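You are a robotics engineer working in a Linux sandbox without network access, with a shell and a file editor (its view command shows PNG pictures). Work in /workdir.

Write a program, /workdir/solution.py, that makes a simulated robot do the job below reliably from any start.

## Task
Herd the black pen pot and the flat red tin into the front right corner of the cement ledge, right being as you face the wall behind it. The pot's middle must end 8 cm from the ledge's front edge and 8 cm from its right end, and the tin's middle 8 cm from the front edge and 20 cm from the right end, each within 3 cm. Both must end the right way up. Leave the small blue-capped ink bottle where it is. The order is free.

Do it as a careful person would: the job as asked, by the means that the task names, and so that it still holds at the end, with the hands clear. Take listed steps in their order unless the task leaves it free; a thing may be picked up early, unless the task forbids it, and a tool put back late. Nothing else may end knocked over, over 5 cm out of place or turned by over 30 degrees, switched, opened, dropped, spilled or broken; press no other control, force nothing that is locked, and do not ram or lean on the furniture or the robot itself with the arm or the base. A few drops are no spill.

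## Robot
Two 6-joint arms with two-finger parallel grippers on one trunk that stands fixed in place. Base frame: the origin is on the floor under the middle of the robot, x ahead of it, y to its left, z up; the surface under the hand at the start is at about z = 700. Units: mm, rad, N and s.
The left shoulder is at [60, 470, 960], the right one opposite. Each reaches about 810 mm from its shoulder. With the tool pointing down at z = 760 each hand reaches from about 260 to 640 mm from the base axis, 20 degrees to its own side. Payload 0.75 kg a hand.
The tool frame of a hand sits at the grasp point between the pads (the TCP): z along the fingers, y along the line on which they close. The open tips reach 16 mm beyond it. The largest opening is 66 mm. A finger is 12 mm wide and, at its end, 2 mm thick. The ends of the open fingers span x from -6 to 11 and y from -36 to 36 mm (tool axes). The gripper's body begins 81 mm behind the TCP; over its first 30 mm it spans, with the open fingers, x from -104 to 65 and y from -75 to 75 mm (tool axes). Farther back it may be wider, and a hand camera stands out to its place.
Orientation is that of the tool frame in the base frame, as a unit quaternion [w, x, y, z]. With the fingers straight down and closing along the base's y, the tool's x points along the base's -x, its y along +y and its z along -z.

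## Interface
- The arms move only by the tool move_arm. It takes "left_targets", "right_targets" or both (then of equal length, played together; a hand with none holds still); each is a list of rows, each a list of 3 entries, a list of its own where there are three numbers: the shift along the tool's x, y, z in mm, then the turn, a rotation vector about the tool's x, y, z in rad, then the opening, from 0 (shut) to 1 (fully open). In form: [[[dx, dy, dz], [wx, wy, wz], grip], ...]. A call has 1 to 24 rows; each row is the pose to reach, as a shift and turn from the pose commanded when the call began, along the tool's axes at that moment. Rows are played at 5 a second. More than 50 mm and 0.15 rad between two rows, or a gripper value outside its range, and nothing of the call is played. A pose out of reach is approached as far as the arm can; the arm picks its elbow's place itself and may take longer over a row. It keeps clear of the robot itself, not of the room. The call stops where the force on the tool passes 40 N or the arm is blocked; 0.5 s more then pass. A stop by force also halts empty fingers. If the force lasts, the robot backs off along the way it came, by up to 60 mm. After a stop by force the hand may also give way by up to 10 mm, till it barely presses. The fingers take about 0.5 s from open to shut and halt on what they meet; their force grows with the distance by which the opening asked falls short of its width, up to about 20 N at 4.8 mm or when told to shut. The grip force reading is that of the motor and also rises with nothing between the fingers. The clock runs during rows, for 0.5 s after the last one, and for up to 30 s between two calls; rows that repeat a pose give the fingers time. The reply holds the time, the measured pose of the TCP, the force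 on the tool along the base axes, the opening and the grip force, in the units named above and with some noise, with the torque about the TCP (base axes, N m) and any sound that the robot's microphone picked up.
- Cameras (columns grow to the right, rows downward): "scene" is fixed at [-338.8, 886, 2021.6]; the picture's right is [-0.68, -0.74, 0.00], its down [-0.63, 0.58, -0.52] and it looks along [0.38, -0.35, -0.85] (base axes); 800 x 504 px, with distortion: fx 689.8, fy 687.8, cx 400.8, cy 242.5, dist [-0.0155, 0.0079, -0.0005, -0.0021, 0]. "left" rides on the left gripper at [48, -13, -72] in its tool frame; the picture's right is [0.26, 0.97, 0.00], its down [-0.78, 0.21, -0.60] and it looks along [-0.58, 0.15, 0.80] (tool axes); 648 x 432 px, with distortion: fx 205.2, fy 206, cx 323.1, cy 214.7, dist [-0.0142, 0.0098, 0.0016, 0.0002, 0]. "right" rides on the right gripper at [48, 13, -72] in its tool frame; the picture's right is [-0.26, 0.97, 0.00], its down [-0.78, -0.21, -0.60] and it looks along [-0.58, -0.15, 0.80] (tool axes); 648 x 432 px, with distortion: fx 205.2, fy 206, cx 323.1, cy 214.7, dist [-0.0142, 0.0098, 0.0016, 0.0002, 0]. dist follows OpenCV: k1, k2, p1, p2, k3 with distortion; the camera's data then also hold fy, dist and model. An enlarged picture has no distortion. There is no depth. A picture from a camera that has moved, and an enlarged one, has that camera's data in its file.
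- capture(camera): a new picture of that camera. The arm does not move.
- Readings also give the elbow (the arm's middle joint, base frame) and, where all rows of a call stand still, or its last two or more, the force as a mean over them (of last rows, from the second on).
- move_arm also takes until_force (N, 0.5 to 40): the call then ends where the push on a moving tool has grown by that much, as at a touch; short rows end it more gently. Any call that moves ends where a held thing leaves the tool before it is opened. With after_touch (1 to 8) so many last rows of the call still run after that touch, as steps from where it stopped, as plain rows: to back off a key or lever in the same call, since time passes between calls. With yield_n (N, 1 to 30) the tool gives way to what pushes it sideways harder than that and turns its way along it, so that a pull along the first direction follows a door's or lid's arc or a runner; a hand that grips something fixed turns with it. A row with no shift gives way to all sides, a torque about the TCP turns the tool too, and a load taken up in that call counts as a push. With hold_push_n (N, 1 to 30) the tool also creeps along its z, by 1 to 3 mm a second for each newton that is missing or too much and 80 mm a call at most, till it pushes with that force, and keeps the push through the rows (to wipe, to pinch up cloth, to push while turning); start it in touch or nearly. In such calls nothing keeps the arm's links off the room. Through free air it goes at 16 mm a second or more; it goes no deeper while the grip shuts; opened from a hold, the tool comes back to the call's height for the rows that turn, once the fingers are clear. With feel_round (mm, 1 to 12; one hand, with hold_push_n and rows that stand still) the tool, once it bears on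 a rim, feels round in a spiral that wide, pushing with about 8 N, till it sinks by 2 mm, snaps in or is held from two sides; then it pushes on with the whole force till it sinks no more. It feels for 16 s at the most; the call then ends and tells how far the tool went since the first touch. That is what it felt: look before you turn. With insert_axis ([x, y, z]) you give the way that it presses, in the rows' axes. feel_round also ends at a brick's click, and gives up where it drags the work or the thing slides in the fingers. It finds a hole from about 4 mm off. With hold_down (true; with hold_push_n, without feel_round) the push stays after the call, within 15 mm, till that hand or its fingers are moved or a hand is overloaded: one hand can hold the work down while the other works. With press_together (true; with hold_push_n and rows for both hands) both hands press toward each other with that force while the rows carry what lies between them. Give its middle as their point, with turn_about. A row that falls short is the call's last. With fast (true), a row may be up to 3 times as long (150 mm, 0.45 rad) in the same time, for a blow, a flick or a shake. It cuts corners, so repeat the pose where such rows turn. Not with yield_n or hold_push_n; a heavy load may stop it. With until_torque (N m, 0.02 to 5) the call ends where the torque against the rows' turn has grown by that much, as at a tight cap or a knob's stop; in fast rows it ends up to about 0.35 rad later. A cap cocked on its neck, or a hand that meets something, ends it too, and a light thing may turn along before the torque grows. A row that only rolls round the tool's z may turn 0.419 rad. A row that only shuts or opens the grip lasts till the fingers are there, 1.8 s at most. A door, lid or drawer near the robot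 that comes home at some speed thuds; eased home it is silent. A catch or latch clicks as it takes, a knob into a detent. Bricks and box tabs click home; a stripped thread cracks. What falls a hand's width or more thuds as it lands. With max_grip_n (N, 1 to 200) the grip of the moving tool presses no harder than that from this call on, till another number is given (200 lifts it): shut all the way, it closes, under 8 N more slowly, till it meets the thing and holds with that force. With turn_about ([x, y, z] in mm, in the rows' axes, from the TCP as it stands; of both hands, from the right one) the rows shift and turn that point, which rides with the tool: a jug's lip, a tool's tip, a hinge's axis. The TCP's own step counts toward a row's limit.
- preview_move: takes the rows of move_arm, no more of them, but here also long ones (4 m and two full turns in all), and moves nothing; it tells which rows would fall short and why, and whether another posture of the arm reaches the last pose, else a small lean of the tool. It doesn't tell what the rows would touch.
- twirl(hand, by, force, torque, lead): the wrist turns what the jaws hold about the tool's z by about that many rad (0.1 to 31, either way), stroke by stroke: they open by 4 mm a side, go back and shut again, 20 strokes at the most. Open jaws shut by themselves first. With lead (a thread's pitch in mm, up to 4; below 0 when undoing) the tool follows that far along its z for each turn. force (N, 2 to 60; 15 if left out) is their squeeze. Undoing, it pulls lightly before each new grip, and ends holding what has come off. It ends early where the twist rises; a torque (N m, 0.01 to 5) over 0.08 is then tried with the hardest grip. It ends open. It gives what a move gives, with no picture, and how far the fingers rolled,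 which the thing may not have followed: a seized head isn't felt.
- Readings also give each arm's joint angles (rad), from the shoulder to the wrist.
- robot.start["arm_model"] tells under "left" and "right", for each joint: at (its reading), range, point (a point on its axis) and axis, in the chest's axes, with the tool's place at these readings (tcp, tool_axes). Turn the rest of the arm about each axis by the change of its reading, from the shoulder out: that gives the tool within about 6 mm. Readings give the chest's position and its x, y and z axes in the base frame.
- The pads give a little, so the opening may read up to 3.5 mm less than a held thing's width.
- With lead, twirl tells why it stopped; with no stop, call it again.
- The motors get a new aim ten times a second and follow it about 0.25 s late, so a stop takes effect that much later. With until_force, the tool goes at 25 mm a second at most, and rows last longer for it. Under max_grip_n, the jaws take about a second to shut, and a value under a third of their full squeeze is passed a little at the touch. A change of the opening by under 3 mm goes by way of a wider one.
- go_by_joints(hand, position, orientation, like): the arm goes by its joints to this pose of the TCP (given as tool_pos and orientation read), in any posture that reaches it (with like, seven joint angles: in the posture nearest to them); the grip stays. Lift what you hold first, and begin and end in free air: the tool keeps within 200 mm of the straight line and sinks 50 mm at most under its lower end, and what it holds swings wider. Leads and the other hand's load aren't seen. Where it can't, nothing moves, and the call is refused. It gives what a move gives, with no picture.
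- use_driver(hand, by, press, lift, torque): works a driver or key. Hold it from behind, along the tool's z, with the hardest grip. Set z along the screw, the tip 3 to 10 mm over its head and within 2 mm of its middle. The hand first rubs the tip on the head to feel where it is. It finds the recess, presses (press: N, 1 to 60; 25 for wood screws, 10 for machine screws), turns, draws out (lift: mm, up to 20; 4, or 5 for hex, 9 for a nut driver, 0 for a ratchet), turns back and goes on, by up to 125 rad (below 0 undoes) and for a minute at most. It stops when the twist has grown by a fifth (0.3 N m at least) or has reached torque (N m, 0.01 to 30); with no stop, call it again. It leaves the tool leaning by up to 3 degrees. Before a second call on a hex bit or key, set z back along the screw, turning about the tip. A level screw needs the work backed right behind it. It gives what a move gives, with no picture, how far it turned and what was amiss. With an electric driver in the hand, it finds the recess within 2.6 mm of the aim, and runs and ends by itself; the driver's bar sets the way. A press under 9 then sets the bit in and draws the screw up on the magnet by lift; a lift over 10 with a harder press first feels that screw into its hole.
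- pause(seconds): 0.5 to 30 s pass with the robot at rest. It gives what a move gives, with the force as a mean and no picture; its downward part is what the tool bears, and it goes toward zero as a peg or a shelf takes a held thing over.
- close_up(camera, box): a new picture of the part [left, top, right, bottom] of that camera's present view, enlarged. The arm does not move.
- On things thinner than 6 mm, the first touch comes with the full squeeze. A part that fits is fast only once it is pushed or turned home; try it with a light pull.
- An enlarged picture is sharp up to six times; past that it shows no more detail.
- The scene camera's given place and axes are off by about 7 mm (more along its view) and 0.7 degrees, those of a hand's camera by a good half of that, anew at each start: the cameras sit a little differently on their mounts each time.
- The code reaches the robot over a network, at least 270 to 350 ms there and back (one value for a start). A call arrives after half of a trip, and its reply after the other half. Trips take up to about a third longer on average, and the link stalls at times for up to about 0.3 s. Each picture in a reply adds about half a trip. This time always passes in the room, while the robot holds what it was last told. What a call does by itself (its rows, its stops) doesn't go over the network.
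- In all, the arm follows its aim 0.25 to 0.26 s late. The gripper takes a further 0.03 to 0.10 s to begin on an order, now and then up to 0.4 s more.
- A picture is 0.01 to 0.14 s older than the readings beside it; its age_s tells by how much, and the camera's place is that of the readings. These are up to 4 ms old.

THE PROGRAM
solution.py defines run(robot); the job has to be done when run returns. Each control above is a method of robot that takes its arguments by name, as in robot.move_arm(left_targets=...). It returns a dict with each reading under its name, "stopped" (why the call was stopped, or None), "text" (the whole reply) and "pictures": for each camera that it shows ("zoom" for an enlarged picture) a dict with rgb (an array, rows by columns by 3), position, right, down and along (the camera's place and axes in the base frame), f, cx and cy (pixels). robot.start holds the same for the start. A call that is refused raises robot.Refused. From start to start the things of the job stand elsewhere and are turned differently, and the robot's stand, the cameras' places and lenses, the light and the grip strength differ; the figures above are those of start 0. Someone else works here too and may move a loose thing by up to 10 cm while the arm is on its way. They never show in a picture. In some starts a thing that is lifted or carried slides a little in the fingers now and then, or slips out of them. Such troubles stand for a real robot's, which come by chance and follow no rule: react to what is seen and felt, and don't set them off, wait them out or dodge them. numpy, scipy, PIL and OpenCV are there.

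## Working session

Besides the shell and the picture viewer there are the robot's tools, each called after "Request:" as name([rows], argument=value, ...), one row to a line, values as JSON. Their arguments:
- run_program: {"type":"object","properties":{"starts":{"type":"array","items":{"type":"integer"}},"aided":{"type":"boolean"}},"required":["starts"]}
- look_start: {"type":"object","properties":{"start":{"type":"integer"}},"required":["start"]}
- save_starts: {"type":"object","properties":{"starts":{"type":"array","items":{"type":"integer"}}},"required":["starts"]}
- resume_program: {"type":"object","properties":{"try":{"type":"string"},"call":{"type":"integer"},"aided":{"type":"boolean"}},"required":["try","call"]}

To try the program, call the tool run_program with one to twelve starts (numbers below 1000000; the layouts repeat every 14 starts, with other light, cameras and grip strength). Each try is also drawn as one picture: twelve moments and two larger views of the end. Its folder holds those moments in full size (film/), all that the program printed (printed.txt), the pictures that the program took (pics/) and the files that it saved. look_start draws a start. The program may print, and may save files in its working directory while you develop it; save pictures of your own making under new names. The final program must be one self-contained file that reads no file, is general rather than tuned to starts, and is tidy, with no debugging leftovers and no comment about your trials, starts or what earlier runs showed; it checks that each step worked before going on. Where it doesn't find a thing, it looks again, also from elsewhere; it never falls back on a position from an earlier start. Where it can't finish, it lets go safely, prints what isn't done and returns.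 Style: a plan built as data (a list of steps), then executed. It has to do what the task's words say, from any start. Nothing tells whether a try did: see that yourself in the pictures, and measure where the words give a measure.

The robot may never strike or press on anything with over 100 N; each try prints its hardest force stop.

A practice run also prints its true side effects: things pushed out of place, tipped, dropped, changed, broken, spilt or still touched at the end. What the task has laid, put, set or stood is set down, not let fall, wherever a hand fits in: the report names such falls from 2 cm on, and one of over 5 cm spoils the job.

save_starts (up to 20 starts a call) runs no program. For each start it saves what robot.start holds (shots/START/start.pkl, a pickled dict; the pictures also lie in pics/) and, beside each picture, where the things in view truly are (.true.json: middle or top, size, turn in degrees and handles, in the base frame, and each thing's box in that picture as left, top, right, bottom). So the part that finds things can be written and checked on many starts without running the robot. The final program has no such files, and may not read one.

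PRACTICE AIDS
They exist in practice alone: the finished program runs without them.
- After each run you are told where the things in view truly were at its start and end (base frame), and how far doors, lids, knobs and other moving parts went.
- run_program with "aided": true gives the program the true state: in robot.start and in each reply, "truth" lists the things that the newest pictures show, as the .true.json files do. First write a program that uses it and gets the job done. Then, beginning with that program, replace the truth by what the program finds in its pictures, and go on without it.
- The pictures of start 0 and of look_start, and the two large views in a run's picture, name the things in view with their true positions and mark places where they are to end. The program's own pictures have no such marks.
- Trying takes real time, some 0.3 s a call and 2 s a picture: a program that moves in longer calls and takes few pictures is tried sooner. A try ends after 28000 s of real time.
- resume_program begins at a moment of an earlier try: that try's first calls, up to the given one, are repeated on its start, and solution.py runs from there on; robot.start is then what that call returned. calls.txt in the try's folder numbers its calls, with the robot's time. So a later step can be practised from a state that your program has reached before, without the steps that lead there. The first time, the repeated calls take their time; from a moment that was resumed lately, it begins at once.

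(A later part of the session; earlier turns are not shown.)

```bash
cd /workdir; cat src/p3_world.py src/p4_plan.py
```

```text
# ---------------------------------------------------------------- what is known of the world

# Points of a part's outline, in that part's frame, with the pixels and normals of their edges.
Edges = namedtuple("Edges", "part points pixels normals noise")


class World:
    """Kalman filter for the ledge, the things and the errors in each arm's readings."""

    PRIOR = {  # standard deviations
        "ledge": [70.0, 130.0, 0.015, 3.0],  # front right corner, yaw, height
        "pot": [1.0] * 2,
        "tin": [1.0] * 3,
        # offsets of the six joints, sag of three, the camera's shift and turn on its mount
        "left": [0.008] * 3 + [0.035] * 3 + [0.008, 0.008, 0.02] + [3.0] * 3 + [0.006] * 3,
        "right": [0.008] * 3 + [0.035] * 3 + [0.008, 0.008, 0.02] + [3.0] * 3 + [0.006] * 3,
        "view": [1.5] * 3 + [0.008] * 3,  # what is left in one picture's pose
    }

    def __init__(self):
        ends = np.cumsum([len(s) for s in self.PRIOR.values()])
        self.index = {name: np.arange(end - len(s), end) for (name, s), end in zip(self.PRIOR.items(), ends)}
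        self.state = np.zeros(ends[-1])
        self.state[self.index["ledge"]] = 260.0, -200.0, 0.0, LEDGE_HEIGHT
        self.covariance = np.diag(np.concatenate(list(self.PRIOR.values())) ** 2)
        self.things = {}  # name: pose, for those whose place is known

    @property
    def level(self):
        return self.state[self.index["ledge"][3]]

    def reset(self, part, value, deviation):
        k = self.index[part]
        self.state[k] = value
        self.covariance[k, :] = self.covariance[:, k] = 0.0
        self.covariance[k, k] = np.square(deviation)

    def place(self, part, points, state=None):
        """Base-frame places of points given in the frame of the ledge, the pot or the tin."""
        state = self.state if state is None else state
        pose = state[self.index[part]]
        origin = np.r_[pose[:2], state[self.index["ledge"][3]]]
        return origin + np.asarray(points, float) @ turn(2, pose[2] if len(pose) > 2 else 0.0).T

    def from_corner(self, points):
        """Distances of base-frame points from the ledge's front edge and right end."""
        ledge = self.state[self.index["ledge"]]
        return (np.asarray(points)[..., :2] - ledge[:2]) @ turn(2, ledge[2])[:2, :2]

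    def goal(self, name):
        return self.place("ledge", [*GOALS[name], 0.0])[:2]

    def area(self):
        corners = self.place("ledge", [[x, y, 0] for x in (0, LEDGE_DEPTH) for y in (0, LEDGE_FREE)])
        return corners[:, :2].min(0), corners[:, :2].max(0)

    def joint_error(self, hand, joints, state=None):
        """True joint angles less the ones read."""
        error = (self.state if state is None else state)[self.index[hand]]
        sag = gravity_levers(joints) * error[6:9]
        return error[:6] + [0.0, sag[0], sag[1], 0.0, sag[2], 0.0]

    def camera(self, picture, state=None):
        state = self.state if state is None else state
        mount, view = state[self.index[picture.hand][9:]], state[self.index["view"]]
        position, axes = forward(picture.hand, picture.joints + self.joint_error(picture.hand, picture.joints, state))
        position = position + axes @ (picture.mount_position + mount[:3]) + view[:3]
        return Camera(picture.data, position, picture.mount_axes @ (axes @ rotation(mount[3:] + view[3:])).T)

    def linearise(self, picture, edges, state):
        """How far each edge lies from its prediction, and that prediction's Jacobian."""
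        def predict(s):
            camera = self.camera(picture, s)
            return np.concatenate([((camera.project(self.place(e.part, e.points, s)) - e.pixels) * e.normals).sum(1)
                                   for e in edges])

        base = predict(state)
        jacobian = np.zeros((len(base), len(state)))
        for part in {"ledge", "view", picture.hand} | {e.part for e in edges}:
            for k in self.index[part]:
                nudged = state.copy()
                nudged[k] += 1e-5
                jacobian[:, k] = (predict(nudged) - base) / 1e-5
        return -base, jacobian

    def fit(self, picture, edges, prior):
        """Make the state the best match of a prior (state, covariance) and the edges."""
        if not edges:
            return
        information = np.linalg.inv(prior[1])
        noise = np.concatenate([np.full(len(e.points), e.noise) for e in edges])
        for scale in (50.0, 3.0, 1.2, 1.0):
            miss, jacobian = self.linearise(picture, edges, self.state)
            weighted = jacobian.T / (noise**2 * (1 + (miss / scale) ** 2))
            self.covariance = np.linalg.inv(information + weighted @ jacobian)
            self.state = self.state + self.covariance @ (weighted @ miss + information @ (prior[0] - self.state))

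    def ledge_edges(self, picture):
        """The ledge's edges in a picture: the set of lines that fits both picture and state best."""
        camera = self.camera(picture)
        over = self.from_corner(camera.position)
        lines = []
        for start, end, inward, hidden in (((0, 10), (0, LEDGE_FREE), (1, 0), over[0] < 5),
                                           ((10, 0), (LEDGE_DEPTH - 8, 0), (0, 1), over[1] < 5),
                                           ((LEDGE_DEPTH, 10), (LEDGE_DEPTH, LEDGE_FREE), (-1, 0), False)):
            points = np.c_[np.linspace(start, end, 500), np.zeros(500)]
            pixels = camera.project(self.place("ledge", points))
            keep = within(pixels, (0, np.array(picture.free.shape[::-1])), 0)
            points, pixels = points[keep], pixels[keep]
            _, keep = np.unique(np.linalg.norm(pixels - pixels[:1], axis=1) // 4, return_index=True)
            if hidden or len(keep) < 10:
                continue
            points, pixels = points[keep], pixels[keep]
            normals = np.gradient(pixels, axis=0) @ [[0, 1], [-1, 0]]
            normals /= np.linalg.norm(normals, axis=1, keepdims=True)
            inner = camera.project(self.place("ledge", points + [*inward, 0])) - pixels
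            normals *= np.sign((inner * normals).sum())
            ends = Edges("ledge", points[[0, -1]], pixels[[0, -1]], normals[[0, -1]], 0.0)
            jacobian = self.linearise(picture, [ends], self.state)[1]
            reach = int(np.clip(3.5 * np.sqrt(np.diag(jacobian @ self.covariance @ jacobian.T).max()) + 5, 6, 110))
            options = []
            for score, offsets, hits in straight_edges(picture, pixels, normals, reach, inward[0] < 0):
                seen = ~np.isnan(hits)
                found = Edges("ledge", points[seen], (pixels + hits[:, None] * normals)[seen], normals[seen],
                              0.5 * np.sqrt(seen.sum()))
                few = found._replace(**{f: getattr(found, f)[[1, -2]] for f in ("points", "pixels", "normals")})
                options.append((score, found, *self.linearise(picture, [few], self.state)))
            lines.append(options + [None])

        def merit(choice):
            chosen = [c for c in choice if c]
            if not chosen:
                return 0.0
            miss, jacobian = np.concatenate([c[2] for c in chosen]), np.vstack([c[3] for c in chosen])
            spread = jacobian @ self.covariance @ jacobian.T + np.diag((1.5 + 0.05 * np.abs(miss)) ** 2)
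            return sum(2.0 * np.sqrt(c[0]) for c in chosen) - 0.5 * miss @ np.linalg.solve(spread, miss)

        return [c[1] for c in max(itertools.product(*lines), key=merit) if c]

    def thing_edges(self, picture, name, free, reach):
        """Edges of the pot's rim and base, or of the tin's silhouette, near their prediction."""
        camera = self.camera(picture)
        if name == "pot":
            ring = heading(np.arange(48) * 2 * np.pi / 48)
            toward = camera.position[:2] - self.state[self.index["pot"]]
            near = ring[ring @ toward > POT_RADIUS + 10]
            rim, foot = (np.c_[r * POT_RADIUS, np.full(len(r), z)] for r, z in ((ring, HEIGHT["pot"] - 2), (near, 1.0)))
            points = np.vstack([rim, foot])
            tangents = np.c_[-points[:, 1], points[:, 0], np.zeros(len(points))] / POT_RADIUS
            image, least = picture.bright, 0.04
        else:
            corners = outline("tin", np.zeros(3), 0.0)
            hull = cv2.convexHull(camera.project(self.place("tin", corners)).astype(np.float32), returnPoints=False)
            starts = corners[hull.ravel()]
            sides = np.roll(starts, -1, 0) - starts
            shares = [np.arange(6, length - 5, 5) / length for length in np.linalg.norm(sides, axis=1)]
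            points = np.vstack([a + t[:, None] * d for a, d, t in zip(starts, sides, shares)])
            tangents = np.repeat(sides / 100, [len(t) for t in shares], 0)
            image, least = -np.tanh(picture.red), 0.03
        pixels = camera.project(self.place(name, points))
        normals = (camera.project(self.place(name, points + tangents)) - pixels) @ [[0, 1], [-1, 0]]
        normals /= np.linalg.norm(normals, axis=1, keepdims=True)
        middles = points * [0, 0, 1] if name == "pot" else np.array([[0, 0, HEIGHT["tin"] / 2]])
        normals *= np.sign(((pixels - camera.project(self.place(name, middles))) * normals).sum(1, keepdims=True))
        hits = steps_along(image, free, pixels, normals, reach, least)
        seen = ~np.isnan(hits)
        if seen.sum() < 10:
            return []
        return [Edges(name, points[seen], (pixels + hits[:, None] * normals)[seen], normals[seen], 4.0)]

    def observe(self, picture):
        """Take in a picture.  Returns the names of the things found and the count of ledge edges."""
        self.reset("view", 0.0, self.PRIOR["view"])
        inner = np.mgrid[60:LEDGE_DEPTH - 60:15, 90:LEDGE_FREE - 200:15, 0:1].reshape(3, -1).T
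        if not picture.balance(self.camera(picture).project(self.place("ledge", inner))):
            return set(), 0
        prior = self.state.copy(), self.covariance.copy()
        self.fit(picture, self.ledge_edges(picture), prior)
        edges = self.ledge_edges(picture)
        self.fit(picture, edges, prior)

        camera, free = self.camera(picture), {"pot": picture.free, "tin": picture.free.copy()}
        poses = {"pot": find_pot(picture, camera, self.area(), self.level)}
        pot = self.things.get("pot") if poses["pot"] is None else poses["pot"]
        if pot is not None:
            paint_hull(free["tin"], camera.project(outline("pot", pot, self.level)), 0.0)
        poses["tin"] = find_tin(picture, camera, self.area(), self.level, free["tin"])
        found = [name for name, pose in poses.items() if pose is not None]
        for name in found:
            k = self.index[name]
            self.state[k] = prior[0][k] = poses[name]
            prior[1][k, :] = prior[1][:, k] = 0.0
            prior[1][k, k] = np.square([20.0, 20.0, 0.3][:len(k)])
        for reach in (5, 3) if found else ():
            self.fit(picture, edges + [e for n in found for e in self.thing_edges(picture, n, free[n], reach)], prior)
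        self.things.update({name: self.state[self.index[name]] for name in found})

        ink = find_ink(picture, self.camera(picture), self.area(), self.level)
        if ink is not None:
            self.things["ink"] = ink
            found.append("ink")
        self.last_edges = edges
        return set(found), len(edges)


# ---------------------------------------------------------------- planning the strokes

PUSH_OPENING = 46.0
STANDOFF = {"pot": 14.0, "tin": 20.0}  # gap behind a thing where the fingers come down
BACK_OFF = 14.0
TRAVEL_HEIGHT = 125.0  # of the hand's lowest point over the ledge
STAND_FRONT = 200.0  # the hand keeps ahead of this x, clear of the robot's stand
STROKE_COST, HAND_CHANGE_COST = 70.0, 60.0

# Ways to hold the hand for a push along +x, as arrays.  `tcp` is the TCP's place as the fingers
# touch, seen from the thing's rearmost point on the ledge; `corners` are the hand's, from the TCP.
Stances = namedtuple("Stances", "axes tcp opening longest cost corners")
# One push.  `poses` are the TCP's places: above, down, pushed, backed off and up again.
Stroke = namedtuple("Stroke", "thing hand start end axes opening poses cost")


def box_points(ranges, spacing):
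    axes = [np.linspace(lo, hi, int(np.ceil((hi - lo) / spacing)) + 1) for lo, hi in ranges]
    points = np.stack(np.meshgrid(*axes), -1).reshape(-1, 3)
    return points[np.any((points == points.min(0)) | (points == points.max(0)), axis=1)]


def finger_points(opening, sign):
    """Points along one finger's four edges and the middles of its faces."""
    corners = finger_corners(opening, sign)
    lines = np.concatenate([corners, (corners + np.roll(corners, 1, 1)) / 2], 1)
    return np.vstack([np.linspace(a, b, int((a - b)[0, 2] // 3) + 1).reshape(-1, 3) for a, b in zip(lines, lines[1:])])


BODY_POINTS = np.vstack([box_points(box, 14.0) for box in HAND_BOXES])


def hand_points(opening):
    return np.vstack([finger_points(opening, -1)[::3], finger_points(opening, 1)[::3], BODY_POINTS])


def hand_corners(opening):
    return np.vstack([finger_corners(opening, sign)[[0, 2]].reshape(-1, 3) for sign in (-1, 1)]
                     + [box_points(box, np.inf)[:0] if False else np.array(list(itertools.product(*box)), float)
                        for box in HAND_BOXES])


def gap_to(name, pose, points):
    """Level distance of points from a thing's footprint, below zero inside it."""
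    offsets = points[..., :2] - pose[:2]
    if name != "tin":
        return np.linalg.norm(offsets, axis=-1) - RADIUS[name]
    beyond = np.abs(offsets @ turn(2, pose[2])[:2, :2]) - TIN_HALF
    return np.linalg.norm(np.maximum(beyond, 0), axis=-1) + np.minimum(beyond.max(-1), 0)


def clearance(name, pose, points, level):
    """Least distance between points and a thing, taken as solid up to its top."""
    return np.maximum(gap_to(name, pose, points), points[..., 2] - level - HEIGHT[name]).min()


def pot_contact(fingers, opening):
    """Where the pot's middle rests against the fingers, and the contact's badness; or None."""
    across = np.arange(-30.0, 30.5, 1.5) + np.vstack(fingers)[np.vstack(fingers)[:, 2].argmin(), 1] * (opening == 0)

    def reach(points, lift=0.0):
        points = points[points[:, 2] + lift < HEIGHT["pot"]]
        room = POT_RADIUS**2 - (across[:, None] - points[:, 1]) ** 2
        ahead = np.where(room > 0, points[:, 0] + np.sqrt(np.abs(room)), -1e3)
        return ahead.max(1), points[ahead.argmax(1)]

    if opening == 0:
        ahead, touch = reach(np.vstack(fingers))
        k = ahead.argmax()
        return (np.array([ahead[k], across[k]]), 0.0) if touch[k, 2] < 50 else None
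    (ahead_a, touch_a), (ahead_b, touch_b) = (reach(f) for f in fingers)
    k = np.abs(ahead_a - ahead_b).argmin()
    middle = np.array([max(ahead_a[k], ahead_b[k]), across[k]])
    sines = np.sort([(touch[k, 1] - middle[1]) / POT_RADIUS for touch in (touch_a, touch_b)]) * [-1, 1]
    slope = max(reach(f, -6.0)[0][k] - reach(f)[0][k] for f in fingers) / 6
    if abs(ahead_a[k] - ahead_b[k]) > 4 or sines.min() < 0.25 or sines.max() > 0.82 or slope > 0.75:
        return None
    return middle, 40 * slope + 30 * np.ptp(sines) + 0.15 * max(touch_a[k, 2], touch_b[k, 2])


def tin_contact(fingers, opening):
    """Middle of the line on which the fingers meet the tin, and the contact's badness; or None."""
    if max(f[:, 2].min() for f in fingers[:2 if opening else 1]) > 25:
        return None
    low = [f[f[:, 2] < HEIGHT["tin"]] for f in fingers]
    fronts = np.array([f[f[:, 0] > f[:, 0].max() - 1.0].mean(0) for f in low])
    uneven = abs(fronts[0, 0] - fronts[1, 0])
    if opening and uneven > 10:
        return None
    return (fronts.mean(0)[:2], 2 * uneven) if opening else (fronts[fronts[:, 0].argmax(), :2], 0.0)


def make_stances(name):
    """All sound ways to push a thing: in the cradle of the open fingers, or with their shut tips."""
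    rows = []
    for opening, twists, longest in ((PUSH_OPENING, (0, -20, 20, 180, 160, -160), 130.0),
                                     (0.0, range(-135, 181, 45), 40.0)):
        shapes, corners = [finger_points(opening, sign) for sign in (-1, 1)], hand_corners(opening)
        for ahead, aside, twist in itertools.product((-20, -10, 0, 10, 20, 30, 45), range(-50, 51, 10), twists):
            axes = tool_axes(0.0, np.radians(ahead), np.radians(aside)) @ turn(2, np.radians(twist))
            fingers, body = [s @ axes.T for s in shapes], BODY_POINTS @ axes.T
            lowest = min(f[:, 2].min() for f in fingers)
            for height in (14.0, 26.0, 38.0, 52.0) if name == "pot" else (12.0,):
                lift = np.array([0.0, 0.0, height - lowest])
                highest_tip = max(f[:, 2].min() for f in fingers) + lift[2]
                if body[:, 2].min() + lift[2] < 22 or highest_tip > 68:
                    continue
                contact = (pot_contact if name == "pot" else tin_contact)([f + lift for f in fingers], opening)
                if contact is None:
                    continue
                middle = contact[0] + ([0.0, 0.0] if name == "pot" else [RADIUS[name] - 15, 0.0])
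                over = np.linalg.norm(body[:, :2] - middle, axis=1) - RADIUS[name]
                if np.maximum(over, body[:, 2] + lift[2] - HEIGHT[name]).min() < 11:
                    continue
                touch = contact[0] - [POT_RADIUS if name == "pot" else 0.0, 0.0]
                cost = (contact[1] + 0.5 * abs(ahead - 15) + 0.4 * abs(aside) + 0.15 * abs(twist)
                        + (50 if opening == 0 else 0))
                rows.append((axes, np.r_[-touch, lift[2]], opening, longest, cost, corners @ axes.T))
    return Stances(*(np.array(column) for column in zip(*rows)))


def tin_depths(pose, direction, opening):
    """How far behind its middle the tin can first be touched, and where it settles on the fingers."""
    ring = outline("tin", np.r_[0.0, 0.0, pose[2] - direction], 0.0)[:4, :2]
    border = np.linspace(ring, np.roll(ring, 1, 0), 60).reshape(-1, 2)

    def depth(low, high):
        return -border[(border[:, 1] > low) & (border[:, 1] < high), 0].min()

    half = opening / 2
    return (max(depth(half - 8, half + 22), depth(-half - 22, -half + 8)),
            (depth(half - 1, half + 8) + depth(-half - 8, -half + 1)) / 2)


def strain(joints):
    """Cost of arm postures for nearing a limit of reach or of the wrist; infinite beyond it."""
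    margin = np.min([joints[..., 2] - 0.6, 1.15 - joints[..., 1], joints[..., 4] - 0.35, 2.1 - joints[..., 4],
                     1.9 - np.abs(joints[..., 3]), 2.95 - np.abs(joints[..., 5])], axis=0)
    return np.where(margin > 0, 100 * np.maximum(0.25 - margin, 0), np.inf)


def room_gap(world, points):
    """Distance of sets of hand points from the wall, the water bottle and the robot's stand."""
    local = world.from_corner(points)
    return np.min([LEDGE_DEPTH - local[..., 0], LEDGE_FREE - local[..., 1], points[..., 0] - STAND_FRONT + 10],
                  axis=0).min(-1)


def tightness(gap, least, ample):
    """Cost of a gap: none when ample, infinite under the least."""
    return np.where(gap < least, np.inf, 50 * np.maximum(ample - gap, 0) / (ample - least))


class Planner:
    """Finds the strokes that bring the things to their goals without touching anything else."""

    def __init__(self, world):
        self.world = world
        self.stances = {name: make_stances(name) for name in GOALS}
        self.shapes = {opening: hand_points(opening) for opening in (0.0, PUSH_OPENING)}

    def slide_cost(self, name, start, end, others):
        """Cost of a thing's own straight way, for nearing the ledge's edges and the other things."""
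        path = np.linspace(start, end, 9)
        local = self.world.from_corner(path)
        gaps = [(local[:, 0], 56, 72), (local[:, 1], 56, 72), (LEDGE_DEPTH - local[:, 0] - RADIUS[name], 6, 20)]
        gaps += [(gap_to(other, pose, path) - RADIUS[name], *((14, 40) if other == "ink" else (2, 16)))
                 for other, pose in others.items()]
        # A gap that is tight already may stay so, as long as the thing does not move further in.
        return sum(float(tightness(gap.min(), least, ample)) if gap[0] >= least
                   else 50.0 if gap.min() > gap[0] - 1.0 else np.inf for gap, least, ample in gaps)

    def stroke(self, name, pose, end, others, last_hand):
        """The best single push of a thing from its pose to `end`, or None."""
        stances, level = self.stances[name], self.world.level
        way = end - pose[:2]
        length, direction = np.linalg.norm(way), np.arctan2(way[1], way[0])
        along, facing = np.r_[heading(direction), 0.0], turn(2, direction)
        first, settled = np.full((2, len(stances.cost)), POT_RADIUS)
        for opening in self.shapes if name == "tin" else ():
            same = stances.opening == opening
            first[same], settled[same] = tin_depths(pose, direction, opening)
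        origin = np.r_[pose[:2], level] + stances.tcp @ facing.T
        down = origin - (first + STANDOFF[name])[:, None] * along
        pushed = origin + (length - settled)[:, None] * along
        axes, corners = facing @ stances.axes, stances.corners @ facing.T
        rise = np.outer(level + TRAVEL_HEIGHT - origin[:, 2] - corners[..., 2].min(1), [0, 0, 1])
        poses = np.stack([down + rise, down, pushed, pushed - BACK_OFF * along, pushed - BACK_OFF * along + rise], 1)
        room = np.minimum(room_gap(self.world, corners + down[:, None]), room_gap(self.world, corners + pushed[:, None]))
        cost = stances.cost + tightness(room, 9, 28)
        usable = np.flatnonzero(np.isfinite(cost) & (stances.longest >= length - 1))
        costs = np.array([cost[usable] + strain(inverse(hand, poses[usable][:, [0, 1, 2, 4]], axes[usable, None])).max(1)
                          + HAND_CHANGE_COST * (hand != last_hand) for hand in HANDS])
        best = None
        for index in np.argsort(costs, axis=None)[:60]:
            hand, k = np.unravel_index(index, costs.shape)
            total, k = costs[hand, k], usable[k]
            if total >= (best.cost if best else np.inf):
                break
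            points = self.shapes[stances.opening[k]] @ axes[k].T
            points = points[points[:, 2] + down[k, 2] < level + TRAVEL_HEIGHT]
            swept = points + np.linspace(down[k], pushed[k], 2 + int(length // 25))[:, None]
            for other, place in others.items():
                total += tightness(clearance(other, place, swept, level), 10, 24)
            if total < (best.cost if best else np.inf):
                best = Stroke(name, HANDS[hand], pose, end, axes[k], stances.opening[k], poses[k], float(total))
        return best

    def route(self, name, things, goal, last_hand):
        """Strokes that take a thing to a goal, by a search that tests a stroke only when it is next."""
        others = {other: pose for other, pose in things.items() if other != name}
        start, longest = things[name], self.stances[name].longest.max()
        if np.linalg.norm(start[:2] - goal) > 1 and np.isinf(self.slide_cost(name, goal + 1e3, goal + 1e3, {}) * 0
                                                            + self.blocked(name, goal, others)):
            return None
        fan = np.vstack([heading(np.radians(np.arange(0, 360, 15))) * length for length in (40.0, 80.0, 125.0)])
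        count, done, tested = itertools.count(), set(), 0
        queue = [(0.0, next(count), 0.0, start[:2], [], True)]

        def ahead(place):
            distance = np.linalg.norm(goal - place)
            return 1.3 * (distance + (STROKE_COST + 20) * np.ceil(distance / longest - 1e-6))

        while queue and tested < 1500:
            _, _, cost, place, strokes, known = heapq.heappop(queue)
            arrived = np.linalg.norm(goal - place) < 1e-6
            cell = "goal" if arrived else tuple(np.round(place / 16))
            if cell in done:
                continue
            here = np.r_[strokes[-1].end, start[2:]] if strokes else start
            if not known:
                extra = self.slide_cost(name, here[:2], place, others)
                if np.isfinite(extra):
                    tested += 1
                    stroke = self.stroke(name, here, place, others, strokes[-1].hand if strokes else last_hand)
                    if stroke:
                        cost += extra + stroke.cost
                        heapq.heappush(queue, (cost + ahead(place), next(count), cost, place, strokes + [stroke], True))
                continue
            if arrived:
                return strokes, cost
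            done.add(cell)
            parts = np.ceil(np.linalg.norm(goal - place) / longest)
            for target in [goal if parts == 1 else place + (goal - place) / parts, *(place + fan)]:
                total = cost + np.linalg.norm(target - place) + STROKE_COST
                heapq.heappush(queue, (total + 20 + ahead(target), next(count), total, target, strokes, False))
        return None

    def blocked(self, name, goal, others):
        return np.inf if any(gap_to(o, pose, goal) < RADIUS[name] + 2 for o, pose in others.items()) else 0.0

    def strokes(self, unplaced, last_hand):
        """Strokes for the whole job: pot first, else tin first, else one of them out of the way first."""
        goals = [(name, self.world.goal(name)) for name in unplaced]
        orders = [goals, goals[::-1]][:len(goals)]
        for moved in GOALS:
            other = [(name, goal) for name, goal in goals if name != moved]
            orders += [[(moved, self.world.place("ledge", [x, y, 0])[:2]), *other, (moved, self.world.goal(moved))]
                       for x, y in ((90, 330), (220, 90), (220, 300)) if other]
        for order in orders:
            things, hand, strokes = dict(self.world.things), last_hand, []
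            for name, goal in order:
                found = self.route(name, things, goal, hand)
                if not found:
                    break
                strokes += found[0]
                things[name], hand = np.r_[goal, things[name][2:]], strokes[-1].hand
            else:
                return strokes
        return None
```

```bash
cd /workdir; cat dev/lib0.py dev/util.py dev/sheet.py dev/vt.py dev/pt.py; cat solution.py | tail -60
```

```text
import numpy as np, pickle, time
from scipy.spatial.transform import Rotation as Rot
def q2R(q): return Rot.from_quat([q[1],q[2],q[3],q[0]]).as_matrix()
DOWN=np.diag([-1.,1,-1])
def ori(yaw=0,lean_dir=0,lean=0):
    """degrees; lean: tips point toward lean_dir"""
    a=np.radians(lean_dir)
    ax=np.array([np.sin(a),-np.cos(a),0])
    return Rot.from_rotvec(ax*np.radians(lean)).as_matrix()@Rot.from_euler('z',yaw,degrees=True).as_matrix()@DOWN
class X:
    def __init__(s,robot):
        s.r=robot; s.last=robot.start; s.grip={'left':1.,'right':1.}; s.log=[('start',robot.start)]
    def pose(s,h): return np.array(s.last[h+'_tool_pos']),q2R(s.last[h+'_orientation'])
    def go(s,h,p,R=None,grip=None,step=40,hold=1,tag='',**kw):
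        p0,R0=s.pose(h); p=np.array(p,float)
        if R is None: R=R0
        if grip is not None: s.grip[h]=grip
        d=R0.T@(p-p0); w=Rot.from_matrix(R0.T@R).as_rotvec()
        n=int(max(np.ceil(np.linalg.norm(d)/step),np.ceil(np.linalg.norm(w)/.14),1))
        if n+hold>24:
            s.go(h,(p+p0)/2,R0@Rot.from_rotvec(w/2).as_matrix(),step=step,hold=0,**kw)
            return s.go(h,p,R,step=step,hold=hold,tag=tag,**kw)
        rows=[[(d*min(1,k/n)).tolist(),(w*min(1,k/n)).tolist(),s.grip[h]] for k in range(1,n+1+hold)]
        t=time.time()
        s.last=s.r.move_arm(**{h+'_targets':rows},**kw)
        p1,R1=s.pose(h)
        print(tag,h,'t',s.last['clock'],'real %.1f'%(time.time()-t),'err',(p1-p).round(1),np.degrees(Rot.from_matrix(R1@R.T).as_rotvec()).round(1),'F',s.last[h+'_contact_force'],s.last['stopped'],list(s.last['pictures']))
        s.log.append((tag,s.last))
        return s.last
    def cap(s,c,tag=''):
        r=s.r.capture(camera=c); s.log.append((tag,r)); return r
    def zoom(s,c,box,tag=''):
        r=s.r.close_up(camera=c,box=[int(b) for b in box]); s.log.append((tag,r)); return r
    def save(s): pickle.dump(s.log,open('log.pkl','wb'))
def proj(p,P):
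    P=np.atleast_2d(P)-p['position']
    c=P@np.array([p['right'],p['down'],p['along']]).T
    return np.c_[c[:,0]/c[:,2]*p['f']+p['cx'],c[:,1]/c[:,2]*p['f']+p['cy']]
def truth(r):
    return {t['name']:t for t in r.get('truth',[])} if not isinstance(r.get('truth'),dict) else {t['name']:t for t in r['truth']['things']}
def show(x,tag=''):
    T=truth(x.last)
    print('   ',tag,[(n[:6],t['centre'],t.get('yaw'),t.get('tilt')) for n,t in T.items() if n in('pot for spent markers','magnet tin')])
def tip(x,h,p,R,**kw): return x.go(h,np.array(p,float)-R[:,2]*16-R[:,0]*3,R,**kw)
def rx(a): c,s=np.cos(a),np.sin(a); return np.array([[1,0,0],[0,c,-s],[0,s,c]])
def ry(a): c,s=np.cos(a),np.sin(a); return np.array([[c,0,s],[0,1,0],[-s,0,c]])
def rz(a): c,s=np.cos(a),np.sin(a); return np.array([[c,-s,0],[s,c,0],[0,0,1]])
CT=np.array([[0,0,1.],[0,1,0],[-1,0,0]])
L1=np.hypot(300,60); A1=np.arctan2(60,300); L2=300.; L3=199.7
def fk(h,q):
    s=1 if h=='right' else -1
    S=np.array([60,-470*s,960.]); B=rz(s*q[0])
    E=S+B@ry(q[1]+A1)@[0,0,L1]; F=B@ry(q[1]+q[2]-np.pi/2); W=E+F@[L2,0,0]
    R=F@rx(s*q[3])@ry(q[4])@rx(s*q[5])@CT
    return W+R[:,2]*L3,R
def ik(h,p,R):
    s=1 if h=='right' else -1
    S=np.array([60,-470*s,960.]); W=p-R[:,2]*L3-S
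    a=np.arctan2(W[1],W[0]); r=np.hypot(W[0],W[1]); d=np.linalg.norm(W)
    if d>L1+L2: return None
    el=np.arctan2(W[2],r)
    b1=np.arccos((L1**2+d*d-L2**2)/(2*L1*d)); b2=np.arccos((L2**2+d*d-L1**2)/(2*L2*d))
    q1=np.pi/2-el-b1-A1; pitch=b2-el
    M=(rz(a)@ry(pitch)).T@R@CT.T
    q5=np.arccos(M[0,0]); q4=np.arctan2(M[1,0],-M[2,0]); q6=np.arctan2(M[0,1],M[0,2])
    return np.array([s*a,q1,pitch-q1+np.pi/2,s*q4,q5,s*q6])
def R2q(R):
    q=Rot.from_matrix(R).as_quat(); return [q[3],q[0],q[1],q[2]]
def qm(r,h): return np.delete(np.array(r[h+'_joint angles']),2)
def slack(q):
    pitch=q[1]+q[2]-np.pi/2
    re,rw,rt=L1*np.sin(q[1]+A1),L2*np.cos(pitch),L3*np.cos(pitch+q[4])
    lo=np.array([-.003,-.051*max(re+.55*rw+.2*rt,40)/400,-.013*(rw+.4*rt)/300,-.002,-.003,-.002])
    hi=np.array([.002,-.005,.002,.002,.002,.002])
    return lo,hi
class Arm:
    def __init__(s,x,h):
        s.x=x; s.h=h; s.grip=1.
        p,R=x.pose(h); s.sync(p+[0,0,10],R)
    def sync(s,p,R):
        s.x.last=s.x.r.go_by_joints(hand=s.h,position=list(map(float,p)),orientation=R2q(R),like=s.x.last[s.h+'_joint angles']); s.cmd=(np.array(p,float),R)
    def tip(s):
        p,R=s.x.pose(s.h); return p+R[:,2]*16+R[:,0]*2.5,R
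    def go(s,t,R=None,grip=None,step=30,hold=1,tag='',**kw):
        p0,R0=s.x.pose(s.h)
        if R is None: R=R0
        if grip is not None: s.grip=grip
        p=np.array(t,float)-R[:,2]*16-R[:,0]*2.5
        w=Rot.from_matrix(R0.T@R).as_rotvec()
        n=int(max(np.ceil(np.linalg.norm(p-p0)/step),np.ceil(np.linalg.norm(w)/.1),1))
        q0=ik(s.h,p0,R0); e=ik(s.h,*s.cmd)-q0; C=[]
        for k in range(1,n+1):
            q=ik(s.h,p0+(p-p0)*k/n,R0@Rot.from_rotvec(w*k/n).as_matrix())
            assert q is not None and q[2]>.3,(tag,q)
            lo,hi=slack(q); dq=q-q0
            e=np.clip(e+dq*30,lo,hi); q0=q
            c=fk(s.h,q+e)
            b=C[-1] if C else s.cmd
            if np.linalg.norm(c[0]-b[0])>48: C.append(((c[0]+b[0])/2,c[1]))
            C.append(c)
        C+=[C[-1]]*hold
        while C:
            B,C=C[:24],C[24:]
            pc,Rc=s.cmd
            rows=[[(Rc.T@(a-pc)).tolist(),Rot.from_matrix(Rc.T@b).as_rotvec().tolist(),s.grip] for a,b in B]
            s.x.last=s.x.r.move_arm(**{s.h+'_targets':rows},**kw); s.cmd=B[-1]
            s.x.log.append((tag,s.x.last))
        p1,R1=s.x.pose(s.h); r=s.x.last
        T=truth(r)
        if s.x.watch: print(tag,s.h[0],'t',r['clock'],'tip',s.tip()[0].round(0),'err',(p1-p).round(0),'F',np.round(r[s.h+'_contact_force']),r['stopped'] or '',[(t['centre'],t.get('yaw'),t.get('tilt')) for n,t in T.items() if n==s.x.watch])
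import pickle, json, numpy as np, cv2
def load(i):
    s=pickle.load(open(f'/workdir/shots/{i}/start.pkl','rb'))
    T={}
    for c in ['left','right','scene']:
        for t in json.load(open(f'/workdir/shots/{i}/pics/000_{c}.true.json'))['things']: T[t['name']]=t
    return s,T
def proj(p,P):
    P=np.atleast_2d(P)-p['position']
    R=np.array([p['right'],p['down'],p['along']])
    c=P@R.T
    x=c[:,0]/c[:,2];y=c[:,1]/c[:,2]
    k1,k2,p1,p2,k3=p.get('dist',[0]*5)
    r2=x*x+y*y
    g=1+k1*r2+k2*r2**2+k3*r2**3
    xd=x*g+2*p1*x*y+p2*(r2+2*x*x); yd=y*g+p1*(r2+2*y*y)+2*p2*x*y
    return np.c_[xd*p['f']+p['cx'],yd*p.get('fy',p['f'])+p['cy']]
def corner(T):
    c=T['cement ledge']['top']; return np.array([c[0]-214,c[1]-569.5])
def overlay(p,T,g=.6):
    im=(255*(p['rgb']/255.)**g).astype(np.uint8).copy()
    xf,yr=corner(T)
    def dots(P,col):
        P=np.array(P,float); ok=(P-p['position'])@p['along']>.35*np.linalg.norm(P-p['position'],axis=1)
        for u in proj(p,P[ok]): cv2.circle(im,(int(u[0]),int(u[1])),1,col,-1)
    dots([[xf,yr+k,700] for k in range(0,900,20)]+[[xf+428,yr+k,700] for k in range(0,900,20)]+[[xf+k,yr,700] for k in range(0,428,20)],(255,255,0))
    c=T['pot for spent markers']['centre']
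    dots([[c[0]+40*np.cos(a),c[1]+40*np.sin(a),z] for a in np.arange(0,6.28,.4) for z in(700,798)],(0,255,0))
    return im
import sys,pickle,cv2,numpy as np
def sheet(ims,cols,w=480,out='/tmp/a.png',g=.6):
    T=[]
    for im in ims:
        im=(255*(im[:,:,::-1]/255.)**g).astype(np.uint8)
        T.append(cv2.resize(im,(w,int(w*2/3)),interpolation=cv2.INTER_AREA))
    while len(T)%cols: T.append(T[0]*0)
    cv2.imwrite(out,np.vstack([np.hstack(T[i:i+cols]) for i in range(0,len(T),cols)]))
import sys,glob,time; sys.path.insert(0,'/workdir/dev')
import pickle
from util import corner
from sheet import sheet
exec(''.join(open(f).read() for f in sorted(glob.glob('/workdir/src/p[123]_*.py'))))
np.set_printoptions(suppress=True,linewidth=200)
def q2R(q): return Rotation.from_quat([q[1],q[2],q[3],q[0]]).as_matrix()
NM={'pot':'pot for spent markers','tin':'magnet tin','ink':'ink refill pot'}
def mk(d):
    h=d['h'];r=d['read']
    return Picture(h,d['pic'],(np.array(r[h+'_tool_pos']),q2R(r[h+'_orientation'])),r[h+'_opening'])
def draw(w,p,found):
    im=(255*(p.data['rgb']/255.)**.6); im[p.free<.5]*=[.7,.7,1]; im=im.astype(np.uint8).copy()
    c=w.camera(p)
    L=[[0,k,0] for k in range(0,800,25)]+[[428,k,0] for k in range(0,800,25)]+[[k,0,0] for k in range(0,428,25)]
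    for u in c.project(w.place('ledge',L)): cv2.circle(im,np.int32(u),2,(255,255,0),-1)
    for e in getattr(w,'last_edges',[]):
        for u in e.pixels: cv2.circle(im,np.int32(u),1,(255,0,255),-1)
    for n in found:
        for u in c.project(outline(n,w.things[n],w.level)): cv2.circle(im,np.int32(u),2,(0,255,0),-1)
    return im
def test(D,verbose=True,ims=None):
    w=World(); E=[]
    for i,d in enumerate(D):
        p=mk(d); t=time.time(); found,ne=w.observe(p); T=d['truth']; c=corner(T)
        s=''
        for n in sorted(found):
            if NM[n] not in T: continue
            e=w.from_corner(w.things[n])-(np.array(T[NM[n]]['centre'][:2])-c)
            s+=f' {n} {e.round(0)}'; E.append((n,*e))
            if n=='tin': s+=' %.0f'%((np.degrees(w.things[n][2])-T[NM[n]]['yaw']+90)%180-90)
        l=w.state[w.index['ledge']]
        if verbose: print(i,d['h'][0],d['tag'][:3],'%.1fs'%(time.time()-t),ne,'ledge',(l[:2]-c).round(0),'%.1f %.0f'%(np.degrees(l[2]),l[3]),'view',np.degrees(w.state[w.index['view']][3:]).round(1),s)
        if ims is not None: ims.append(draw(w,p,found))
    return w,E
if __name__=='__main__':
    for s in sys.argv[1:]:
        D=pickle.load(open(f'/workdir/runs/{s}/D.pkl','rb')); ims=[]
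        if D[0]['tag']=='survey' and '011_' in s: D=[D[2],D[4]]+D[:2]+[D[3]]+D[5:]
        w,E=test(D,ims=ims)
        for h in HANDS: e=w.state[w.index[h]]; print(h,np.degrees(e[:9]).round(1),e[9:12].round(1),np.degrees(e[12:]).round(1))
        pickle.dump(ims,open('/tmp/ims.pkl','wb'))
import sys,glob,time; sys.path.insert(0,'/workdir/dev')
from util import corner,load
exec(''.join(open(f).read() for f in sorted(glob.glob('/workdir/src/p[1234]_*.py'))))
np.set_printoptions(suppress=True,linewidth=200)
NM={'pot':'pot for spent markers','tin':'magnet tin','ink':'ink refill pot'}
w=World(); t=time.time(); P=Planner(w); print('stances',time.time()-t,{n:(len(s.cost),(s.opening>0).sum()) for n,s in P.stances.items()})
def setup(i):
    s,T=load(i); w.state[:2]=corner(T)
    w.things={n:np.array(T[NM[n]]['centre'][:2]) for n in NM}
    w.things['tin']=np.r_[w.things['tin'],np.radians(T[NM['tin']]['yaw'])]
def desc(s):
    d=np.arctan2(*(s.end-s.start[:2])[::-1]); z=turn(2,-d)@s.axes[:,2]; x=turn(2,-d)@s.axes[:,0]
    return '%s %s d%.0f L%.0f o%.0f a%.0f s%.0f tw%.0f h%.0f c%.0f'%(s.thing,s.hand[0],np.degrees(d)%360,np.linalg.norm(s.end-s.start[:2]),s.opening,np.degrees(np.arcsin(z[0])),np.degrees(np.arctan2(z[1],-z[2])),np.degrees(np.arctan2(x[1],x[0])),(s.poses[1]+s.axes@TIP)[2]-700,s.cost)
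if __name__=='__main__':
  for i in range(14):
    setup(i); t=time.time(); S=P.strokes(['pot','tin'],'right')
    print(i,'%.1fs'%(time.time()-t),' | '.join(map(desc,S)) if S else None)
        s.x.last=s.x.r.go_by_joints(hand=s.h,position=list(map(float,p)),orientation=R2q(R),like=s.x.last[s.h+'_joint angles']); s.cmd=(np.array(p,float),R)
    def tip(s):
        p,R=s.x.pose(s.h); return p+R[:,2]*16+R[:,0]*2.5,R
    def go(s,t,R=None,grip=None,step=30,hold=1,tag='',**kw):
        p0,R0=s.x.pose(s.h)
        if R is None: R=R0
        if grip is not None: s.grip=grip
        p=np.array(t,float)-R[:,2]*16-R[:,0]*2.5
        w=Rot.from_matrix(R0.T@R).as_rotvec()
        n=int(max(np.ceil(np.linalg.norm(p-p0)/step),np.ceil(np.linalg.norm(w)/.1),1))
        q0=ik(s.h,p0,R0); e=ik(s.h,*s.cmd)-q0; C=[]
        for k in range(1,n+1):
            q=ik(s.h,p0+(p-p0)*k/n,R0@Rot.from_rotvec(w*k/n).as_matrix())
            assert q is not None and q[2]>.3,(tag,q)
            lo,hi=slack(q); dq=q-q0
            e=np.clip(e+dq*30,lo,hi); q0=q
            c=fk(s.h,q+e)
            b=C[-1] if C else s.cmd
            if np.linalg.norm(c[0]-b[0])>48: C.append(((c[0]+b[0])/2,c[1]))
            C.append(c)
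        C+=[C[-1]]*hold
        while C:
            B,C=C[:24],C[24:]
            pc,Rc=s.cmd
            rows=[[(Rc.T@(a-pc)).tolist(),Rot.from_matrix(Rc.T@b).as_rotvec().tolist(),s.grip] for a,b in B]
            s.x.last=s.x.r.move_arm(**{s.h+'_targets':rows},**kw); s.cmd=B[-1]
            s.x.log.append((tag,s.x.last))
        p1,R1=s.x.pose(s.h); r=s.x.last
        T=truth(r)
        if s.x.watch: print(tag,s.h[0],'t',r['clock'],'tip',s.tip()[0].round(0),'err',(p1-p).round(0),'F',np.round(r[s.h+'_contact_force']),r['stopped'] or '',[(t['centre'],t.get('yaw'),t.get('tilt')) for n,t in T.items() if n==s.x.watch])
def run(robot):
    x=X(robot); x.watch=''
    rng=np.random.default_rng(int(robot.start['left_tool_pos'][0]*10))
    T=truth(robot.start); D=[]
    A={h:Arm(x,h) for h in('left','right')}
    def shot(h,tag):
        r=robot.capture(camera=h); T.update(truth(r))
        D.append(dict(h=h,tag=tag,pic=r['pictures'][h],read={k:v for k,v in x.last.items() if k not in('pictures','truth','text')},truth=dict(T),slack=ik(h,*A[h].cmd)-qm(x.last,h)))
    A['left'].go([350,400,1000],ori())
    for h,s in(('right',1),('left',-1)):
        a=A[h]
        for y in((-150,-30) if s>0 else(250,100)):
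            for op in(1.,0.):
                a.go([300,y,990],ori(0,180,18),op,hold=3); shot(h,'survey')
        a.go([380,-s*100,980],ori(s*70,-s*90,5),1.); shot(h,'survey')
        k=0
        while k<10:
            name=['pot for spent markers','magnet tin'][k%2]
            c=np.array(T[name]['centre']); n=rng.uniform(150,290)
            if k>5: c=np.array([rng.uniform(330,480),rng.uniform(-150,200),0])
            R=ori(n-180,rng.uniform(0,360),rng.uniform(0,30))
            t=np.array([c[0]-60*np.cos(np.radians(n)),c[1]-60*np.sin(np.radians(n)),rng.uniform(835,900)])
            q=ik(h,t-16*R[:,2],R)
            ok=q is not None and q[2]>.7 and q[4]>.5 and abs(q[3])<1 and abs(q[5])<2.6 and max((t+R@np.array(v))[0] for v in([-112,0,-115],[0,76,-89],[0,-76,-89],[0,0,0]))<630
            if not ok:
                if rng.random()<.002: k+=1
                continue
            a.go(t,R,.7); shot(h,'hover'); k+=1
        a.go([350,-s*420,1000],ori())
    pickle.dump(D,open('D.pkl','wb'))
```

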